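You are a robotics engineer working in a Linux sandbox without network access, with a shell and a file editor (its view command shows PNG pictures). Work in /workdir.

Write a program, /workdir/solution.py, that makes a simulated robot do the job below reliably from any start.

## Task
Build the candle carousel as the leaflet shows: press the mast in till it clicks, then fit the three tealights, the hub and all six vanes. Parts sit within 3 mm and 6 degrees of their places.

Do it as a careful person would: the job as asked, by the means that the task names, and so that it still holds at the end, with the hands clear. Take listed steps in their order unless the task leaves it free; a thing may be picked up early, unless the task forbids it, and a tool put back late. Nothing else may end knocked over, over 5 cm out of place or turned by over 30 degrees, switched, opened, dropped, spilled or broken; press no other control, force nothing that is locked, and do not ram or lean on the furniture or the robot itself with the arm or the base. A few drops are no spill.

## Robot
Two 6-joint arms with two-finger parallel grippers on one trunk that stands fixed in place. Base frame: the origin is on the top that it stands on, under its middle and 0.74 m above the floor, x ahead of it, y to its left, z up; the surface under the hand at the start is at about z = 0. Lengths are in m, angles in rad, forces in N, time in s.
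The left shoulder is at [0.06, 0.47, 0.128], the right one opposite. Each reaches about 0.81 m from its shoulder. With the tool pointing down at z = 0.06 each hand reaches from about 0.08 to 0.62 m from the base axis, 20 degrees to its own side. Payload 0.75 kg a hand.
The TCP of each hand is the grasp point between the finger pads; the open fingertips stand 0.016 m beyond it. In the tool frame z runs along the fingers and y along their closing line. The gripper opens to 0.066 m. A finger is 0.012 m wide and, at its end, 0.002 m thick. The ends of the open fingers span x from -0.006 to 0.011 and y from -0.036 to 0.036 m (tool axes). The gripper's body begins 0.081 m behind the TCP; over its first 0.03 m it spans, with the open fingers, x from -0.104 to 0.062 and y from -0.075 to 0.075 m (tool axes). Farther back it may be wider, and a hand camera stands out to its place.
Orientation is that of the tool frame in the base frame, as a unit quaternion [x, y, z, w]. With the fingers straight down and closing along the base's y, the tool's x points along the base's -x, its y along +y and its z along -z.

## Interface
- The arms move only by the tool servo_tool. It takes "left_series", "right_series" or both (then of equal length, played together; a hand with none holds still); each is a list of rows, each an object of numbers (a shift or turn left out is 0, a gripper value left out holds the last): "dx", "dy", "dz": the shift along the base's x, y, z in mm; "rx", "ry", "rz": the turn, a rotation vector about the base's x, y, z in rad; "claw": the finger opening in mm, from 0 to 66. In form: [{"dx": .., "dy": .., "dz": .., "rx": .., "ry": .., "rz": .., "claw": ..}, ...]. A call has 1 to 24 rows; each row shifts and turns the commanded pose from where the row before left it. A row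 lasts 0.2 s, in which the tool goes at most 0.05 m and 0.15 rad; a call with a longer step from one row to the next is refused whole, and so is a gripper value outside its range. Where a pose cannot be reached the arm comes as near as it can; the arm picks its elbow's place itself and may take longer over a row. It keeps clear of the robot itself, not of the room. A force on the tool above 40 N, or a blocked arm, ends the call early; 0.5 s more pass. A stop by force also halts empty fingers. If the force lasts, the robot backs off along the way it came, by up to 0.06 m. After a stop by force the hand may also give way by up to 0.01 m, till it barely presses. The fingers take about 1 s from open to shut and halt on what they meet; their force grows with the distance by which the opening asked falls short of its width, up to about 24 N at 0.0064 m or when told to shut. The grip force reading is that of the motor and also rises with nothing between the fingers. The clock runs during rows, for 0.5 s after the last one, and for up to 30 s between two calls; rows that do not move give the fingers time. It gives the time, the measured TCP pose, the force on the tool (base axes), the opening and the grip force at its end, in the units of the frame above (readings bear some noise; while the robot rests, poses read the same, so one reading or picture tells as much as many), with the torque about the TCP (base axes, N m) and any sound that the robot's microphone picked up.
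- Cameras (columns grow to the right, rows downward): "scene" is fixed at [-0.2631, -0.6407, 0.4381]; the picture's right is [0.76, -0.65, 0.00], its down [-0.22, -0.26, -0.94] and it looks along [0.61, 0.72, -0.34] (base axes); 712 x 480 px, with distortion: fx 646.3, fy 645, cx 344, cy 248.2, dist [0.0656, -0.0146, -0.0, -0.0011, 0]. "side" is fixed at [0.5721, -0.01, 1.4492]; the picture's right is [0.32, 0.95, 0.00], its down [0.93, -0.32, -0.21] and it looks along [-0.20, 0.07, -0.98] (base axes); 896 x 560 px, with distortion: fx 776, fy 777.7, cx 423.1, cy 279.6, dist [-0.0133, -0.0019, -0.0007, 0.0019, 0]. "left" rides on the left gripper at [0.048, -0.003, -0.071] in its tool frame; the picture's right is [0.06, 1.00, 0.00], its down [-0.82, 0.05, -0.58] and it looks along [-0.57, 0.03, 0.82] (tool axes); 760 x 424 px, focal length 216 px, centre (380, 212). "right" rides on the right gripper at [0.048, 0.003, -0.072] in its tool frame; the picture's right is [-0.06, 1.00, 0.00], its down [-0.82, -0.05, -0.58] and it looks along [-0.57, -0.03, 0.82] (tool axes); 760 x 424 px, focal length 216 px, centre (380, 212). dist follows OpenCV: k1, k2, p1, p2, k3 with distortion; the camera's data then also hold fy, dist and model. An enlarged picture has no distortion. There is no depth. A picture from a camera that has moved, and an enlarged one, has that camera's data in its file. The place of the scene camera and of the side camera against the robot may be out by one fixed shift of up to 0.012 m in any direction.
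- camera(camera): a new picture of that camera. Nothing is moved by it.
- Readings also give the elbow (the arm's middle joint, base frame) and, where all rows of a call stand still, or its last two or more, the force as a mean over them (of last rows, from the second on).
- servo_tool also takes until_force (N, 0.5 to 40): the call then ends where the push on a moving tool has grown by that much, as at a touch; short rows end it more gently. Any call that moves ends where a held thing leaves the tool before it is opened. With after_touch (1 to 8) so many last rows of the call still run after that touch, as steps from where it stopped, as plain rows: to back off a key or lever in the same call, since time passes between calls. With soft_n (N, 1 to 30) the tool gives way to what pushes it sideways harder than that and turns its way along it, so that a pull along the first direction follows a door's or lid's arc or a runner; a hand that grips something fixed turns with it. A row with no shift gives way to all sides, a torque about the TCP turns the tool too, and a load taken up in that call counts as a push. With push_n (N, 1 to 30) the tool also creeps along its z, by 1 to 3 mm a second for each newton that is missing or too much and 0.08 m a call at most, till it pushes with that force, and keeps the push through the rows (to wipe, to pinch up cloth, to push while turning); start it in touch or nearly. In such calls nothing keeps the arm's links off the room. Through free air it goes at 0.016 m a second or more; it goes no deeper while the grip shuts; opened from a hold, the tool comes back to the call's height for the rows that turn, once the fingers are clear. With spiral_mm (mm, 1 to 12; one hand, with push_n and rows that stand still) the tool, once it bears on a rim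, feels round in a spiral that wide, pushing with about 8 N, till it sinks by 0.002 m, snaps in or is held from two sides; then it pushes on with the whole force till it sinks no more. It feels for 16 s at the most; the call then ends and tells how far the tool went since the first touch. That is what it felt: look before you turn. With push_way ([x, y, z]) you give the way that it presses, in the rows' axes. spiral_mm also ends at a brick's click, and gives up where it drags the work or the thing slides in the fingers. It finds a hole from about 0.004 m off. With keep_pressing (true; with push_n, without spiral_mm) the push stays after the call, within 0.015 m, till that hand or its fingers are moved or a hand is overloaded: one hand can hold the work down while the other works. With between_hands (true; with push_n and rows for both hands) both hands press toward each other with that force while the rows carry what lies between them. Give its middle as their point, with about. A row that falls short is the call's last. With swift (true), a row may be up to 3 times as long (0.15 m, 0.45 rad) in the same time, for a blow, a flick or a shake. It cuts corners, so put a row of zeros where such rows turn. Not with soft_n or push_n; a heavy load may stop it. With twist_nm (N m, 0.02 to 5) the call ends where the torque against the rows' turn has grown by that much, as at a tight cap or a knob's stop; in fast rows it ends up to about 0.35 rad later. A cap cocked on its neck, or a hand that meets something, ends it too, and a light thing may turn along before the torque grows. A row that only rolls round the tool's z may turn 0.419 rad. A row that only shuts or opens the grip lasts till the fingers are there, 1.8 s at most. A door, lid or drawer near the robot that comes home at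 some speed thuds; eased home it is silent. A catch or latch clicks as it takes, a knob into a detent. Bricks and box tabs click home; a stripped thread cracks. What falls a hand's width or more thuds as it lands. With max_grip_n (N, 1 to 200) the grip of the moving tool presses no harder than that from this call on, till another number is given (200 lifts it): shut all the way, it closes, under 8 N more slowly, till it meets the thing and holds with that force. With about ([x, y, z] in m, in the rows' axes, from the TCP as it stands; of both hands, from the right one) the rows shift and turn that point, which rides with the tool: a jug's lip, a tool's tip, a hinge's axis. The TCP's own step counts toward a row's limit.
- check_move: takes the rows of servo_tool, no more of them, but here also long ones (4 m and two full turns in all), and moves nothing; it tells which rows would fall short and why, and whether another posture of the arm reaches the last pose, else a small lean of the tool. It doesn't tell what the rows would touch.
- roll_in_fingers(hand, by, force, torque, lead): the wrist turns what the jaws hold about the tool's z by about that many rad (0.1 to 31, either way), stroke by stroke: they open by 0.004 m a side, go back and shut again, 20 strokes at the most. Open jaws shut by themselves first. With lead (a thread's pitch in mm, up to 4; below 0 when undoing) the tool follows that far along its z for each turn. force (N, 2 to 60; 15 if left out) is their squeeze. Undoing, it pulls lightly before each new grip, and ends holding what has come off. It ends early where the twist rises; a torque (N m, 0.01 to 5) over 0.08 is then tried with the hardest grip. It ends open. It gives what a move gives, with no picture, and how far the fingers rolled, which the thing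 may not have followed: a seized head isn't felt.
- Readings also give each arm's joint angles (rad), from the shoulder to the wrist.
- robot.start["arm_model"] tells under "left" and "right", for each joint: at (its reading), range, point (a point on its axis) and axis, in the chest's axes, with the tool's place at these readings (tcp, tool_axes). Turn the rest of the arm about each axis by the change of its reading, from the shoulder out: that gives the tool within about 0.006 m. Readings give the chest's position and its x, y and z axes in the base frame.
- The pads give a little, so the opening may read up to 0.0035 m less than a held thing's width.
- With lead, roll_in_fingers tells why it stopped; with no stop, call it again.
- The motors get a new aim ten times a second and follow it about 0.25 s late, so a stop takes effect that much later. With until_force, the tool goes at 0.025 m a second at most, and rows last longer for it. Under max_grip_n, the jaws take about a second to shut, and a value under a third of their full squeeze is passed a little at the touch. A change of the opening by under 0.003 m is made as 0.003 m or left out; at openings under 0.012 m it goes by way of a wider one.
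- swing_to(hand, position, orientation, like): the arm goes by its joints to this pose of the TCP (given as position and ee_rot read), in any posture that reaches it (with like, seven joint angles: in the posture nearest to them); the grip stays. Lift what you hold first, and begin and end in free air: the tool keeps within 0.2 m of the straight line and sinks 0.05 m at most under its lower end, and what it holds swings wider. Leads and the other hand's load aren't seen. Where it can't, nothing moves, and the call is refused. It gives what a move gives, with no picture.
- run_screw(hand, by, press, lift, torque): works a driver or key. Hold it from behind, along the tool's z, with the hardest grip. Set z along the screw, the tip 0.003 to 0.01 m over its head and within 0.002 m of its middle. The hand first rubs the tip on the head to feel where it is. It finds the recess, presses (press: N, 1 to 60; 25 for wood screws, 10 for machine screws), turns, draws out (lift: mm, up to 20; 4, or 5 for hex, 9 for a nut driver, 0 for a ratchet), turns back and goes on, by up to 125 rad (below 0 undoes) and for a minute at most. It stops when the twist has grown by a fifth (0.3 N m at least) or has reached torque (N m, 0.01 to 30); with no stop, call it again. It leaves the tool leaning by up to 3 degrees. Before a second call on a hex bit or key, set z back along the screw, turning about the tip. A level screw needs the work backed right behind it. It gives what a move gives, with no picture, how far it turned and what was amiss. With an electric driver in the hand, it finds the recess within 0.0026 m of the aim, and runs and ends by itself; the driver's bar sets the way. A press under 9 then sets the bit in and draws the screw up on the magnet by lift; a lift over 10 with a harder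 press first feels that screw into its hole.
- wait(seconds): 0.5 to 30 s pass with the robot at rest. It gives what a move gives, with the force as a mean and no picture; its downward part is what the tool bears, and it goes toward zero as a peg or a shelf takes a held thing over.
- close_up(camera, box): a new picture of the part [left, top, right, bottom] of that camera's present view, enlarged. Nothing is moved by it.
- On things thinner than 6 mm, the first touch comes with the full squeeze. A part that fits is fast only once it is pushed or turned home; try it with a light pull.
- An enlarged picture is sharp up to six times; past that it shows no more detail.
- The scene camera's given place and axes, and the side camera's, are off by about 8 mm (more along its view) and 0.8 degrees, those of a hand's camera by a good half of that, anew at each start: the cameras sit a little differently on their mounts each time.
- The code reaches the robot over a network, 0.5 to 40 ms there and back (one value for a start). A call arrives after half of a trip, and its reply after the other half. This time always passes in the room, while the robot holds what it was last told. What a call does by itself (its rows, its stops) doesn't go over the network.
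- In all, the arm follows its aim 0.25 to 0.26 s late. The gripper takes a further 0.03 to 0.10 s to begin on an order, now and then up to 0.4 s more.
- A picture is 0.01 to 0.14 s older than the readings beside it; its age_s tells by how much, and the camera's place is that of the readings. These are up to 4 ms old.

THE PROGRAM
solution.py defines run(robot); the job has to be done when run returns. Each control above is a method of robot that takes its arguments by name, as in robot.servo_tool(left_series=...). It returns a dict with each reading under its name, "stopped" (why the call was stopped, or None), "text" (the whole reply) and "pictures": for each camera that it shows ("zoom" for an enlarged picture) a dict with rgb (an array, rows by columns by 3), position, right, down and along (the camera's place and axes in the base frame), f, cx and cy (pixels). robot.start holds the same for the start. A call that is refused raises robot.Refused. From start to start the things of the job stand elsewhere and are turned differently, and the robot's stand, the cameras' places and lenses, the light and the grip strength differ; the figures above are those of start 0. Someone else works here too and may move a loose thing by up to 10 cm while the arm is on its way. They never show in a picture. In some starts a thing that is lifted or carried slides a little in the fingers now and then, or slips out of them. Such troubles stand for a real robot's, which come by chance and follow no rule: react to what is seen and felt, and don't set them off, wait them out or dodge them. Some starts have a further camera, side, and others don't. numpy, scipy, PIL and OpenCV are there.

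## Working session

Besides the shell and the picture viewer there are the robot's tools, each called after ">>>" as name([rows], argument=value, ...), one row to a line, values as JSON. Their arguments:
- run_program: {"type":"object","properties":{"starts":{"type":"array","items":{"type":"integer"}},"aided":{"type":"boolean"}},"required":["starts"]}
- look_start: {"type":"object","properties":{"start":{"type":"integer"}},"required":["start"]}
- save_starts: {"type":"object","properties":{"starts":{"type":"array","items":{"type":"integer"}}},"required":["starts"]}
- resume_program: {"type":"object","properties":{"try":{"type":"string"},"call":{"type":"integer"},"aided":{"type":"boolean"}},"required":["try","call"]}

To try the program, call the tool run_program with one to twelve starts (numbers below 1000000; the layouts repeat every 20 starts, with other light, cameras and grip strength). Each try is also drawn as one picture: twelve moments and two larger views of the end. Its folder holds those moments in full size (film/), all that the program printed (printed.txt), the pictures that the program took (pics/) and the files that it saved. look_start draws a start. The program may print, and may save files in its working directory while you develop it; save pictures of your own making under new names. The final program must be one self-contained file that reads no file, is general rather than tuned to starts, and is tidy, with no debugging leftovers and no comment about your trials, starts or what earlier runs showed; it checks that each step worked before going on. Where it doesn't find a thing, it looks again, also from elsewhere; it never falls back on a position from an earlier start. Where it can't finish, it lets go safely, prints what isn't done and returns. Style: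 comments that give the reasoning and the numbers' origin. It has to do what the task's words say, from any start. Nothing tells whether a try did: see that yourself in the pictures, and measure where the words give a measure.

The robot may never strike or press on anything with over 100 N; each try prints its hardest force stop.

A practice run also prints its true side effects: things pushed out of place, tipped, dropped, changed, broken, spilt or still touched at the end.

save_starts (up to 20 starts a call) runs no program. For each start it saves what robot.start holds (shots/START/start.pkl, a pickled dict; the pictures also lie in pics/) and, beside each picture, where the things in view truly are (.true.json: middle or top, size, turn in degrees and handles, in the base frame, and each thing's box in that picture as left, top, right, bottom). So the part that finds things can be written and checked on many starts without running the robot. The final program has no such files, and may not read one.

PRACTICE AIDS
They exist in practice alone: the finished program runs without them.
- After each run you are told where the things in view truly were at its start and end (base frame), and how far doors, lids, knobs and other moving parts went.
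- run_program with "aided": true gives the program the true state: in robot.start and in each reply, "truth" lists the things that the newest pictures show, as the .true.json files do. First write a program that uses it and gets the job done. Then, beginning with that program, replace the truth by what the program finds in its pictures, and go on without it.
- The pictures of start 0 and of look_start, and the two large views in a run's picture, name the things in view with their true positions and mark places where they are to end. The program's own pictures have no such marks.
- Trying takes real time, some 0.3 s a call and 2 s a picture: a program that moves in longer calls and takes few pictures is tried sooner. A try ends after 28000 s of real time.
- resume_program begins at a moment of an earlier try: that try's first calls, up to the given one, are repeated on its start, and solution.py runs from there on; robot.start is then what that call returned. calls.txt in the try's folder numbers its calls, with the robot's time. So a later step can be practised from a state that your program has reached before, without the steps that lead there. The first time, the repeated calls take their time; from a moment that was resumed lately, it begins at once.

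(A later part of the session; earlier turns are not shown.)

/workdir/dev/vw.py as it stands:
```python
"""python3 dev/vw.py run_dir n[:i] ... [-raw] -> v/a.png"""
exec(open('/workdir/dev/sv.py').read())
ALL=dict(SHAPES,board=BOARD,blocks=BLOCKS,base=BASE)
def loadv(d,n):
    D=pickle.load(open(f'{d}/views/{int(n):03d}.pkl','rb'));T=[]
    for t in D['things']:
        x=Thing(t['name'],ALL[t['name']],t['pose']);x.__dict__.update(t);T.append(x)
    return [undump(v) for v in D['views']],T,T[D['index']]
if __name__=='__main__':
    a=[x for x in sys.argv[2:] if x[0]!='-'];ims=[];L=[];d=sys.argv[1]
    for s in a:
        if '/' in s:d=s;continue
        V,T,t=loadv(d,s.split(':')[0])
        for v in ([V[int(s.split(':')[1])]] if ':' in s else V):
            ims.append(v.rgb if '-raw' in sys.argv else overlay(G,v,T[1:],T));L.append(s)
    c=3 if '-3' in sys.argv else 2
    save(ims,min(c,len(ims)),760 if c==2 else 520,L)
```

View /workdir/v/a.png

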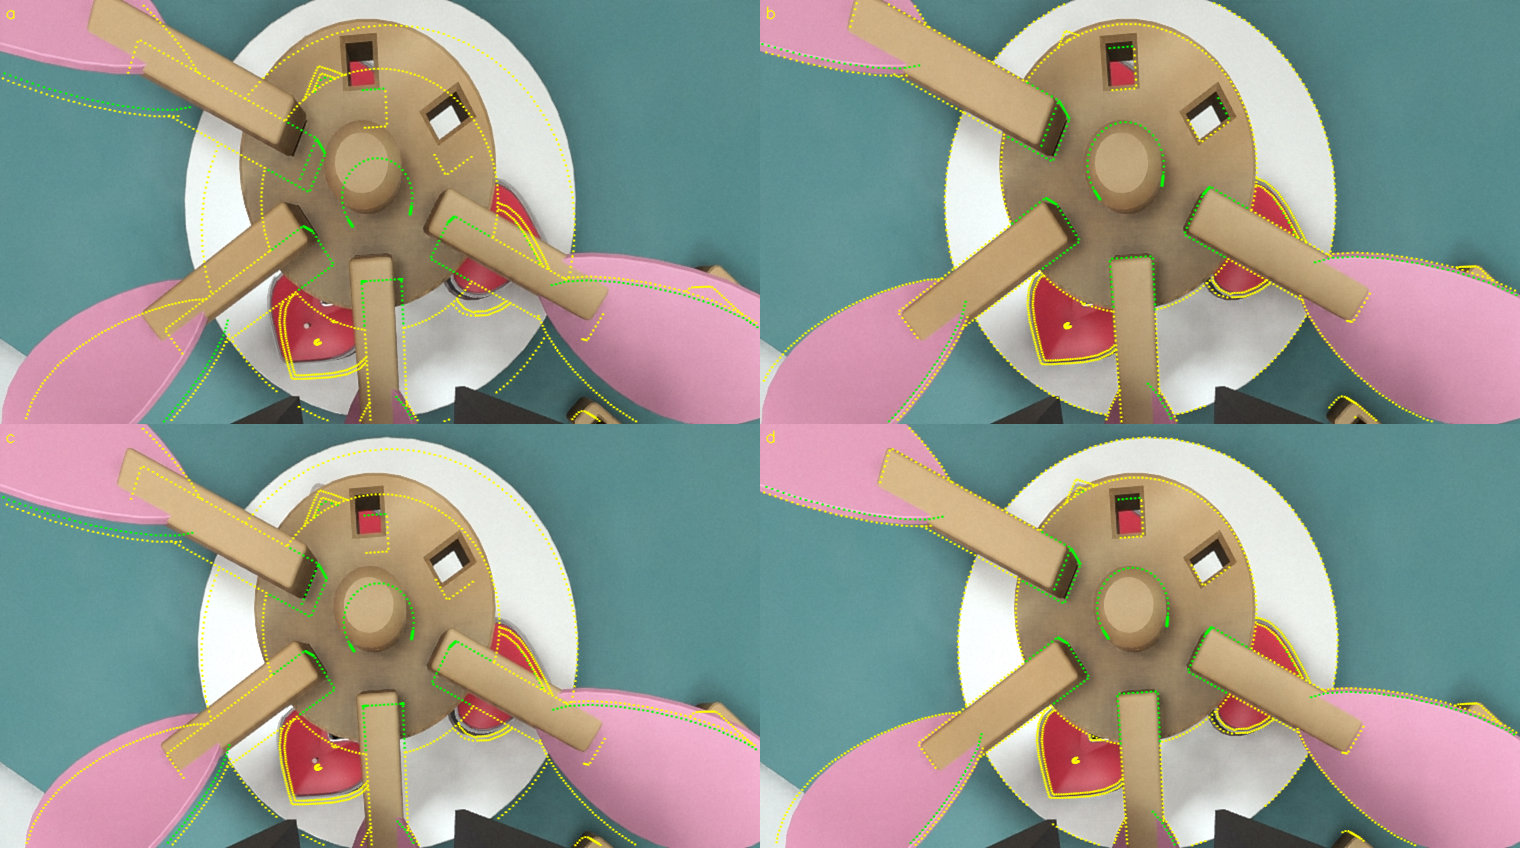

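```bash
cd /workdir; f(){ grep -av '^ *[~^]*$' runs/029_start$1/log.txt | grep -av '^  File\|^    \w' | awk -v a=$2 -v b=$3 '($1+0>=a && $1+0<=b) || /run_path/' | cut -c1-165; }; echo == 63; f 63 405 462 | grep -av "\] share 0\." | head -70
```

```text
== 63
<run_path>.Lost: the tealight is not where it was
 406   669 refit vane share 0.93 180 [-0.46 -2.64 -0.13 -0.26 -0.07 -0.58]
 406   669    view 88 ERR [-1.2 -2.8 -0.6] yaw -1.1 tilt 2.1/2 true [-20.  59. 182.] 99
 407   669 refit vane share 0.87 92 [ 0.44  2.33 -0.08  0.19 -0.02  0.46]
 407   669    view 89 ERR [-1.1 -0.5 -0.6] yaw -0.6 tilt 2.0/2 true [-20.  59. 182.] 99
 407   669 rotor 0.90 -59
 407   669 refit hub share 0.91 68 [-0.74 -0.18 -0.75  0.85  0.07  0.  ]
 407   669    view 90 ERR [-0.7 -0.4 -0.7] yaw -0.3 tilt 0.9/1 true [-10.   0. 161.] -20
 407   669 TROUBLE Traceback (most recent call last):
<run_path>.Trouble: the hub has turned
 408   672 STATE vane5 call 408
 409   672 refit vane share 0.89 122 [ 0.16  0.02 -0.03 -0.01 -0.12  0.19]
 409   672    view 91 ERR [-0.6  0.  -1.2] yaw -0.7 tilt 2.1/2 true [-20.  58. 203.] 99
 409   672 DELIVER vane l w9 lean-1 c0.00 -> l w9 lean14 c1.30 on hub yaw 99 spin 59
 412   679 rotor 0.71 -0
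 412   679 refit hub share 0.92 121 [-1.09 -0.32  0.07  1.    0.79 -1.44]
 412   679    view 92 ERR [-0.9 -0.6  0.1] yaw -2.0 tilt 1.3/1 true [-10.   0. 161.] -20
 414   683 at grasp [ 0.93 -0.31  0.87]
 414   683 drag 59.32139526407379 59.32139526407379
 418   688 rotor 0.73 2
 418   688 refit hub share 0.77 132 [-0.64  0.29 -0.24  0.35  1.37 -0.91]
 418   688    view 93 ERR [-0.2  0.2 -0.2] yaw 0.0 tilt 1.4/2 true [-10.   0. 161.] 38
 418   688 DELIVER vane l w9 lean-1 c0.00 -> l w9 lean14 c0.39 on hub yaw 98 spin 0
 421   696 refit vane share 0.91 102 [ 0.04  0.04 -0.08  0.14  0.18  0.09]
 421   696    view 94 ERR [-0.8  0.2 -1. ] yaw -0.1 tilt 1.4/1 true [-20.  60. 193.] 98
 421   696 rotor 0.69 1
 421   696 refit hub share 0.98 43 [-0.72 -0.3  -0.66  0.31  0.64  0.01]
 421   696    view 95 ERR [-0.5 -0.4 -0.7] yaw 0.7 tilt 0.7/2 true [-10.   0. 161.] 38
 426   703 lowered to 17 [1.58 1.7  2.9 ] [-1.9, 4.7, 20.1]
 427   705 lowered to 7 [ 1.75  0.49 -0.16] [0.6, 1.9, 17.6]
 428   706 lowered to -3 [3.99 1.09 8.35] [0.5, 2.3, 29.2]
 429   708 lowered to -7 [ 4.04  0.12 14.38] [-0.3, 6.3, 36.8]
 432   711 TEXT heard: thud
 433   711 rotor 0.82 -13
 433   711 refit hub share 0.94 68 [-0.76  0.02  0.37  1.26  0.98 -0.05]
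 433   711    view 96 ERR [-0.5  0.6  0.4] yaw -0.0 tilt 1.6/1 true [-10.  -1. 161.] 26
 435   713 rotor 0.82 0
 435   713 refit hub share 0.97 67 [-0.56 -0.15  0.36  1.15  1.04 -0.11]
 435   713    view 97 ERR [-0.3  0.5  0.4] yaw -0.1 tilt 1.6/1 true [-10.  -1. 161.] 26
 436   713 rotor 0.65 0
 436   713 refit hub share 0.93 68 [-0.5  -0.36  0.02  1.1   1.04 -0.  ]
 436   713    view 98 ERR [-0.2  0.3  0. ] yaw 0.3 tilt 1.5/1 true [-10.  -1. 161.] 26
 436   713 refit vane share 0.92 130 [ 0.41 -0.31 -1.11 -1.65  0.21  0.  ]
 436   713    view 99 ERR [-0.7  0.6 -0.7] yaw 0.3 tilt 2.5/3 true [ -5.  60. 161.] 86
 436   713 off seat vane [1.22 1.67] [ 0.41 -0.31 -1.11 -1.65  0.21  0.  ]
 436   713 STATE vane6 call 436
 438   716 rotor 0.87 -0
 438   716 refit hub share 0.96 82 [-0.54 -0.38  0.27  1.05  0.98  0.06]
 438   716    view 100 ERR [-0.2  0.3  0.3] yaw 0.2 tilt 1.4/1 true [-10.  -1. 161.] 26
 438   716 refit vane share 0.98 214 [ 0.36 -0.75 -1.18 -1.7  -0.04  0.75]
 438   716    view 101 ERR [ 0.2 -0.6 -1.4] yaw 1.0 tilt 2.7/3 true [ 45.  27. 161.] 26
 438   716 off seat vane [1.44 1.86] [ 0.36 -0.75 -1.18 -1.7  -0.04  0.75]
 439   716 rotor 0.84 -0
 439   716 refit hub share 0.96 81 [-0.53 -0.45  0.16  1.1   0.93  0.05]
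 439   716    view 102 ERR [-0.3  0.2  0.2] yaw 0.2 tilt 1.4/1 true [-10.  -1. 161.] 26
 439   716 refit vane share 0.92 133 [ 0.29 -0.31 -0.92 -2.15  0.17 -0.14]
 439   716    view 103 ERR [-0.8  0.5 -0.7] yaw 0.1 tilt 2.8/3 true [ -5.  60. 161.] 86
 439   716 off seat vane [1.01 2.16] [ 0.29 -0.31 -0.92 -2.15  0.17 -0.14]
 441   718 rotor 0.85 0
 441   718 refit hub share 0.97 101 [-0.14 -0.44 -0.69  0.63  0.86 -0.08]
 441   718    view 104 ERR [ 0.1  0.4 -0.7] yaw 0.2 tilt 1.1/1 true [-10.  -1. 161.] 26
 441   718 refit vane share 0.96 211 [ 0.13 -0.28 -0.09 -0.26 -1.42 -0.09]
 441   718    view 105 ERR [-0.2 -0.1 -1.6] yaw 0.2 tilt 2.2/2 true [-65. -28. 162.] -154
 441   718 off seat vane [0.32 1.45] [ 0.13 -0.28 -0.09 -0.26 -1.42 -0.09]
 442   718 rotor 0.87 0
 442   718 refit hub share 0.94 101 [-0.2  -0.41 -0.61  0.76  1.04 -0.04]
 442   718    view 106 ERR [ 0.1  0.4 -0.6] yaw 0.2 tilt 1.3/1 true [-10.  -1. 161.] 26
 442   718 refit vane share 0.14 96 [-7.32  8.25  4.9   5.26  9.12 -4.33]
 442   718    view 107 ERR [ 3.8 61.6  0.3] yaw -59.7 tilt 0.2/2 true [-65. -28. 162.] -154
 442   718 off seat vane [0. 0.] [ 0. -0.  0.  0. -0.  0.]
```

```bash
cd /workdir; grep -an "fingers missed\|has shifted" runs/029_start65/log.txt; grep -a -B14 "fingers missed the vane" runs/029_start65/log.txt | grep -av '^ *[~^]*$' | grep -av '^  File\|^    \w' | cut -c1-165 | head; grep -a -A14 "Trouble: the fingers missed the vane" runs/029_start65/log.txt | grep -av '^ *[~^]*$' | grep -av '^  File\|^    \w' | cut -c1-165 | head; echo; grep -a -B3 -A8 " show " runs/029_start6[048]/log.txt | grep -a "show\|ERR" | cut -c14-150 | head -70
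```

```text
290:    raise Trouble("the fingers missed the " + thing.name)
291:<run_path>.Trouble: the fingers missed the vane
390:    raise Trouble("the %s has shifted" % thing.name)
391:<run_path>.Trouble: the vane has shifted
 319   508 PLAN vane [-219.92 -217.83    8.99] r w7 lean13 c1.16 -> MEET(r w7 lean44 c1.00) l w9 lean17 c0.57 on hub yaw 93 spin 0
 321   515 refit vane share 0.94 271 [-0.35  0.05 -1.24  3.38  3.74 -2.62]
 321   515    view 67 ERR [ 0.1  0.6 -1.9] yaw 1.0 tilt 157.6/159 true [-219. -219.   11.] 64
 331   525 at grasp [-1.24  0.2   0.22]
 332   526 shut on 0.0 of 7.0 21.4
 335   530 TROUBLE Traceback (most recent call last):
<run_path>.Trouble: the fingers missed the vane
<run_path>.Trouble: the fingers missed the vane
 335   530 STATE vane3 call 335
 335   530 PLAN vane [  79.94 -308.51   15.89] r w13 lean41 c0.91 -> MEET(r w13 lean69 c0.76) l w2 lean-1 c0.74 on hub yaw -147 spin 0
 337   539 refit vane share 0.81 242 [ 0.06  0.63 -0.63 -1.85 -0.93 -0.22]
 337   539    view 68 ERR [ 0.1 -0.4 -0.8] yaw -0.3 tilt 56.8/58 true [  80. -308.   16.] 17
 344   546 at grasp [-0.4   0.67 -1.96]
 345   547 shut on 12.9 of 13.4 28.2
 348   549 refit vane share 0.90 209 [-0.47  0.28 -0.1  -0.65 -2.3  -1.5 ]
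 348   549    view 69 ERR [ 0.6 -1.   0.6] yaw -1.9 tilt 58.1/58 true [  80. -309.   47.] 17
 348   549 DELIVER vane r w13 lean-1 c0.00 -> MEET(r w13 lean67 c0.77) l w2 lean-1 c0.70 on hub yaw -147 spin 0

t60/log.txt-  49    78    view 3 ERR [ 0.6 -0.4  0.9] yaw 0.0 tilt 0.1/1 true [ -9.  -2. 120.] 179
t60/log.txt:  49    78 show [ 0.5   0.77  1.12  1.32  1.5  -2.14]
t60/log.txt-  51    81    view 4 ERR [-0.6 -0.   0.1] yaw 0.0 tilt 0.9/1 true [ -9.  -2. 120.] 179
t60/log.txt-  52    81    view 5 ERR [ 0.2 -0.2  0.4] yaw 0.0 tilt 0.7/1 true [ -9.  -2. 120.] 179
t60/log.txt-  52    81    view 6 ERR [ 0.3 -0.1 -0.8] yaw -0.1 tilt 0.0/0 true [-10.   0.  19.] -90
t60/log.txt-  95   136    view 13 ERR [ 0.4 -0.4 -0.5] yaw 0.3 tilt 0.7/1 true [-60.   2.  59.] -91
t60/log.txt:  95   136 show [ 0.56  0.73  1.43  1.37  1.39 -2.39]
t60/log.txt-  98   142    view 14 ERR [-0.3 -0.  -0.6] yaw 0.6 tilt 1.6/1 true [-59.   1.  59.] -91
t60/log.txt-  99   142    view 15 ERR [-0.2 -0.2 -0.4] yaw 0.4 tilt 1.2/1 true [-59.   1.  59.] -91
t60/log.txt-  99   142    view 16 ERR [ 0.3  0.  -0.4] yaw -0.1 tilt 0.0/0 true [-10.   0.  19.] -90
t60/log.txt- 115   164    view 20 ERR [ 0.  -0.   0.2] yaw -0.1 tilt 0.4/0 true [13. 42. 58.] 150
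t60/log.txt: 115   164 show [ 0.67  0.53  1.81  1.88  0.91 -1.57]
t60/log.txt- 117   167    view 21 ERR [-0.1 -0.1  0.7] yaw -2.6 tilt 1.3/1 true [13. 42. 58.] 150
t60/log.txt- 118   167    view 22 ERR [ 0.2 -0.2  0.4] yaw -0.2 tilt 1.0/1 true [13. 42. 58.] 150
t60/log.txt- 118   167    view 23 ERR [-0.  -0.3 -0.4] yaw -0.2 tilt 0.1/0 true [-10.   0.  19.] -90
t60/log.txt- 139   198    view 27 ERR [-0.7 -0.5  0.5] yaw -0.8 tilt 0.7/1 true [ 13. -42.  56.] 31
t60/log.txt: 139   198 show None
t60/log.txt- 139   198    view 28 ERR [-0.3 -0.  -0.3] yaw 0.0 tilt 0.1/0 true [-10.   0.  19.] -90
t60/log.txt- 147   206    view 29 ERR [-0.3  0.1 -0.7] yaw 0.2 tilt 0.8/0 true [ 15. -44.  35.] 30
t60/log.txt- 167   234    view 35 ERR [ 0.1  0.6 -0.1] yaw 0.3 tilt 0.6/1 true [-25.  39. 204.] 38
t60/log.txt: 167   234 show [ 0.73  0.18  1.8   1.6   0.8  -1.11]
t60/log.txt- 169   239    view 36 ERR [-1.1  1.2 -1.3] yaw -0.6 tilt 0.8/1 true [-25.  40. 205.] 38
t60/log.txt- 170   239    view 37 ERR [-0.1  0.  -0.6] yaw 0.3 tilt 0.6/1 true [-25.  40. 205.] 38
t60/log.txt- 170   239    view 38 ERR [0.3 0.5 0. ] yaw -0.0 tilt 0.1/0 true [-10.   0.  90.] 177
t60/log.txt- 195   274    view 43 ERR [-0.1  0.8 -0.7] yaw 0.4 tilt 2.2/2 true [-59. -40. 197.] -142
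t60/log.txt: 195   274 show [-0.34 -0.15  2.24 -1.52  1.13  0.45]
t60/log.txt- 197   278    view 44 ERR [-0.3 -1.6 -0.1] yaw -0.0 tilt 2.6/2 true [-59. -39. 197.] -142
t60/log.txt- 198   278    view 45 ERR [-0.3  0.  -0.1] yaw -0.3 tilt 2.6/2 true [-59. -39. 197.] -142
t60/log.txt- 198   278    view 46 ERR [-0.5  1.  -0.4] yaw 0.2 tilt 0.1/0 true [-10.   0. 161.] 38
t60/log.txt- 206   286    view 47 ERR [-0.9 -0.  -0.2] yaw 0.1 tilt 2.3/2 true [-58. -38. 186.] -142
t60/log.txt: 206   286 show [-0.34 -0.13  2.26 -1.53  1.14  0.5 ]
t60/log.txt- 208   287    view 48 ERR [-0.5 -2.2 -0.5] yaw 0.1 tilt 2.0/2 true [-58. -37. 186.] -142
t60/log.txt- 209   287    view 49 ERR [-1.1 -0.6  0.1] yaw -0.1 tilt 2.1/2 true [-58. -37. 186.] -142
t60/log.txt- 209   287    view 50 ERR [-0.9  1.3 -0.4] yaw 0.8 tilt 0.4/0 true [-10.   0. 161.] 37
t60/log.txt- 241   331    view 58 ERR [-0.5  0.9 -0.7] yaw 0.4 tilt 5.1/6 true [-15.  63. 188.] 94
t60/log.txt: 241   331 show [ 0.75  0.28  1.73  1.63  0.77 -1.92]
t60/log.txt- 243   335    view 59 ERR [-1.2 -0.8 -0.4] yaw 0.4 tilt 5.9/5 true [-15.  64. 187.] 94
t60/log.txt- 244   335    view 60 ERR [-0.4 -0.2 -0.3] yaw 0.4 tilt 5.4/5 true [-15.  64. 187.] 94
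t60/log.txt- 244   335    view 61 ERR [-0.5 -0.1 -0.2] yaw -0.2 tilt 2.3/2 true [-10.   0. 161.] 34
t60/log.txt- 279   385    view 69 ERR [-0.2  0.2 -1.2] yaw -0.5 tilt 1.7/1 true [-65.  26. 191.] 154
t60/log.txt: 279   385 show [ 0.77  0.09  1.98  1.71  0.76 -2.02]
t60/log.txt- 281   388    view 70 ERR [-1.3  0.5 -0.8] yaw -0.6 tilt 1.8/1 true [-65.  26. 191.] 154
t60/log.txt- 282   388    view 71 ERR [-0.3  0.3 -0.8] yaw -0.4 tilt 1.6/1 true [-65.  26. 191.] 154
t60/log.txt- 282   388    view 72 ERR [-0.   0.1 -0.2] yaw 0.1 tilt 1.6/2 true [-10.   0. 161.] 34
t60/log.txt- 326   461    view 82 ERR [-0.8 -0.3 -0.2] yaw 0.3 tilt 1.9/2 true [ -3. -61. 195.] -84
t60/log.txt: 326   461 show [-0.31  0.56  1.24 -1.28  1.7   1.32]
t60/log.txt- 328   466    view 83 ERR [-1.  -0.8 -0.1] yaw -0.3 tilt 1.9/2 true [ -3. -61. 195.] -84
t60/log.txt- 329   466    view 84 ERR [-0.4 -0.2  0.2] yaw 0.0 tilt 1.9/2 true [ -3. -61. 195.] -84
t60/log.txt- 329   466    view 85 ERR [-0.8 -0.  -0.3] yaw 1.2 tilt 1.5/2 true [-10.   0. 161.] 36
t60/log.txt- 395   582    view 99 ERR [-0.3 -0.5 -0.2] yaw -0.0 tilt 1.6/1 true [-16. -61. 195.] -97
t60/log.txt: 395   582 show [-0.32  0.52  1.31 -1.28  1.68  2.13]
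t60/log.txt- 397   587    view 100 ERR [-0.5  0.4 -0.9] yaw -1.2 tilt 1.4/2 true [-16. -61. 196.] -97
t60/log.txt- 398   587    view 101 ERR [-0.2 -0.2 -0.8] yaw -0.1 tilt 1.4/2 true [-16. -61. 196.] -97
t60/log.txt- 398   587    view 102 ERR [-0.6  0.3 -0.8] yaw 0.6 tilt 0.4/2 true [-10.   0. 161.] -37
t60/log.txt- 433   664    view 110 ERR [-0.3 -0.5 -0. ] yaw -0.4 tilt 2.8/3 true [ 39. -38. 193.] -36
t60/log.txt: 433   664 show [ 0.47  0.22  1.79  1.51  1.03 -0.35]
t60/log.txt- 435   667    view 111 ERR [-0.8  0.9 -0.6] yaw -0.9 tilt 3.7/3 true [ 39. -38. 192.] -36
t60/log.txt- 436   667    view 112 ERR [-0.6 -0.3 -0.1] yaw -0.4 tilt 3.4/3 true [ 39. -38. 192.] -36
t60/log.txt- 436   667    view 113 ERR [0. 0. 0.] yaw -0.2 tilt 0.0/1 true [-10.   0. 161.] -37
t64/log.txt-  46    74    view 3 ERR [-1.5  1.1  1.6] yaw 0.0 tilt 0.3/1 true [ -9.   0. 119.] -90
t64/log.txt:  46    74 show [ 0.4   0.49  1.33  1.04  1.54 -1.31]
t64/log.txt-  48    78    view 4 ERR [ 0.8 -0.9  0.1] yaw 0.0 tilt 1.9/1 true [ -9.  -1. 119.] -90
t64/log.txt-  49    78    view 5 ERR [-0.4  0.   0.2] yaw 0.0 tilt 0.9/1 true [ -9.  -1. 119.] -90
t64/log.txt-  49    78    view 6 ERR [-0.9 -0.1 -0.5] yaw -0.1 tilt 0.0/0 true [-10.   0.  19.] -90
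t64/log.txt-  74   111    view 10 ERR [ 0.7 -0.1 -0.2] yaw 0.1 tilt 0.6/1 true [-60.  -1.  63.] -90
t64/log.txt:  74   111 show None
t64/log.txt-  74   111    view 11 ERR [ 0.6 -0.2 -0.8] yaw 0.0 tilt 0.1/0 true [-10.   0.  19.] -90
t64/log.txt-  84   122    view 12 ERR [ 0.2 -0.2  0.1] yaw 0.3 tilt 0.8/0 true [-59.   1.  35.] -90
t64/log.txt-  99   148    view 15 ERR [ 0.  -1.1  0.6] yaw 0.5 tilt 1.8/2 true [13. 44. 56.] 149
t64/log.txt:  99   148 show [ 0.45  0.69  1.19  1.06  1.46 -2.13]
```

```bash
cd /workdir; f(){ grep -av '^ *[~^]*$' runs/029_start$1/log.txt | grep -av '^  File\|^    \w' | awk -v a=$2 -v b=$3 '($1+0>=a && $1+0<=b)' | cut -c1-165; }; f 63 384 406 | grep -av "\] share 0\." | head -40; echo ...; f 63 443 510 | grep -av "\] share 0\." | grep -a "PLAN\|found\|DELIVER\|lowered\|STATE\|absent" | head -30; python3 dev/vw.py runs/029_start63 83 86 90 93 95 96
```

```text
 386   641 refit vane share 0.87 184 [-0.08 -0.32  1.69 -0.73  0.26  0.1 ]
 386   641    view 83 ERR [-0.5 -0.3 -0.9] yaw -0.6 tilt 47.9/48 true [-111. -249.   82.] 11
 392   648 at grasp [-0.07  0.33 -3.25]
 393   649 shut on 7.9 of 8.9 29.4
 397   652 refit vane share 0.80 168 [-0.07 -0.26 -0.12 -0.91  0.09  0.24]
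 397   652    view 84 ERR [-0.7 -0.4 -0.9] yaw -0.1 tilt 48.5/49 true [-112. -248.   83.] 11
 397   652 DELIVER vane l w9 lean-1 c0.00 -> l w9 lean17 c0.39 on hub yaw 100 spin 0
 399   659 refit vane share 0.94 101 [-0.14 -0.3  -0.93 -2.66  0.33 -0.24]
 399   659    view 85 ERR [-1.1  0.3 -0.7] yaw -0.3 tilt 4.1/4 true [-20.  61. 187.] 100
 399   659 rotor 0.64 -1
 399   659 refit hub share 0.98 47 [-0.85 -0.1  -1.01  0.82  0.39  0.06]
 399   659    view 86 ERR [-0.7 -0.3 -1. ] yaw 0.0 tilt 0.9/2 true [-10.   0. 161.] -21
 401   662 lowered to 17 [ 0.27 -0.04 -1.22] [-5.1, 5.4, -3.2]
 402   664 lowered to 7 [0.85 0.03 4.81] [-0.1, 1.0, 9.6]
 404   665 refit vane share 0.90 92 [-0.03 -0.16 -0.15 -0.12 -0.43 -0.16]
 404   665    view 87 ERR [-0.5  0.2 -0.6] yaw -0.4 tilt 1.8/1 true [-21.  59. 182.] 99
 404   665 show [ 0.65  0.18  1.89  1.64  0.87 -1.21]
 406   669 refit vane share 0.93 180 [-0.46 -2.64 -0.13 -0.26 -0.07 -0.58]
 406   669    view 88 ERR [-1.2 -2.8 -0.6] yaw -1.1 tilt 2.1/2 true [-20.  59. 182.] 99
...
 444   722 STATE vane5 call 444
 448   733 found [('vane', array([-27.38, 133.58,  44.12]))] hints []
 448   733 STATE vane5 call 448
 448   733 PLAN vane [-27.38 133.58  44.12] l w2 lean66 c0.46 -> MEET(l w2 lean38 c0.64) r w9 lean16 c1.54 on hub yaw -147 spin 67
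 456   750 PLAN vane [-27.38 133.58  44.12] l w2 lean66 c0.46 -> MEET(l w2 lean46 c0.62) r w9 lean16 c0.60 on hub yaw -150 spin 0
 458   756 STATE vane5 call 458
 462   762 found [('vane', array([-29.84, 115.17,  19.69]))] hints []
 462   762 STATE vane5 call 462
 462   762 PLAN vane [-29.84 115.17  19.69] l w2 lean49 c0.96 -> MEET(l w2 lean57 c0.67) r w9 lean16 c0.81 on hub yaw -150 spin 0
 475   780 DELIVER vane l w2 lean-1 c0.00 -> MEET(l w2 lean51 c0.90) r w9 lean16 c0.66 on hub yaw -150 spin 0
 486   806 DELIVER vane r w9 lean-1 c0.00 -> r w9 lean18 c0.75 on hub yaw -150 spin 0
 494   825 lowered to 17 [0.28 0.16 0.04] [3.2, 7.3, 2.3]
 495   826 lowered to 7 [-0.1   0.01 -2.65] [6.7, 12.3, 2.7]
 496   828 lowered to -3 [-0.18  0.18  2.66] [4.0, 9.7, 4.5]
 501   831 STATE vane6 call 501
 509   835 STATE vane6 call 509
```

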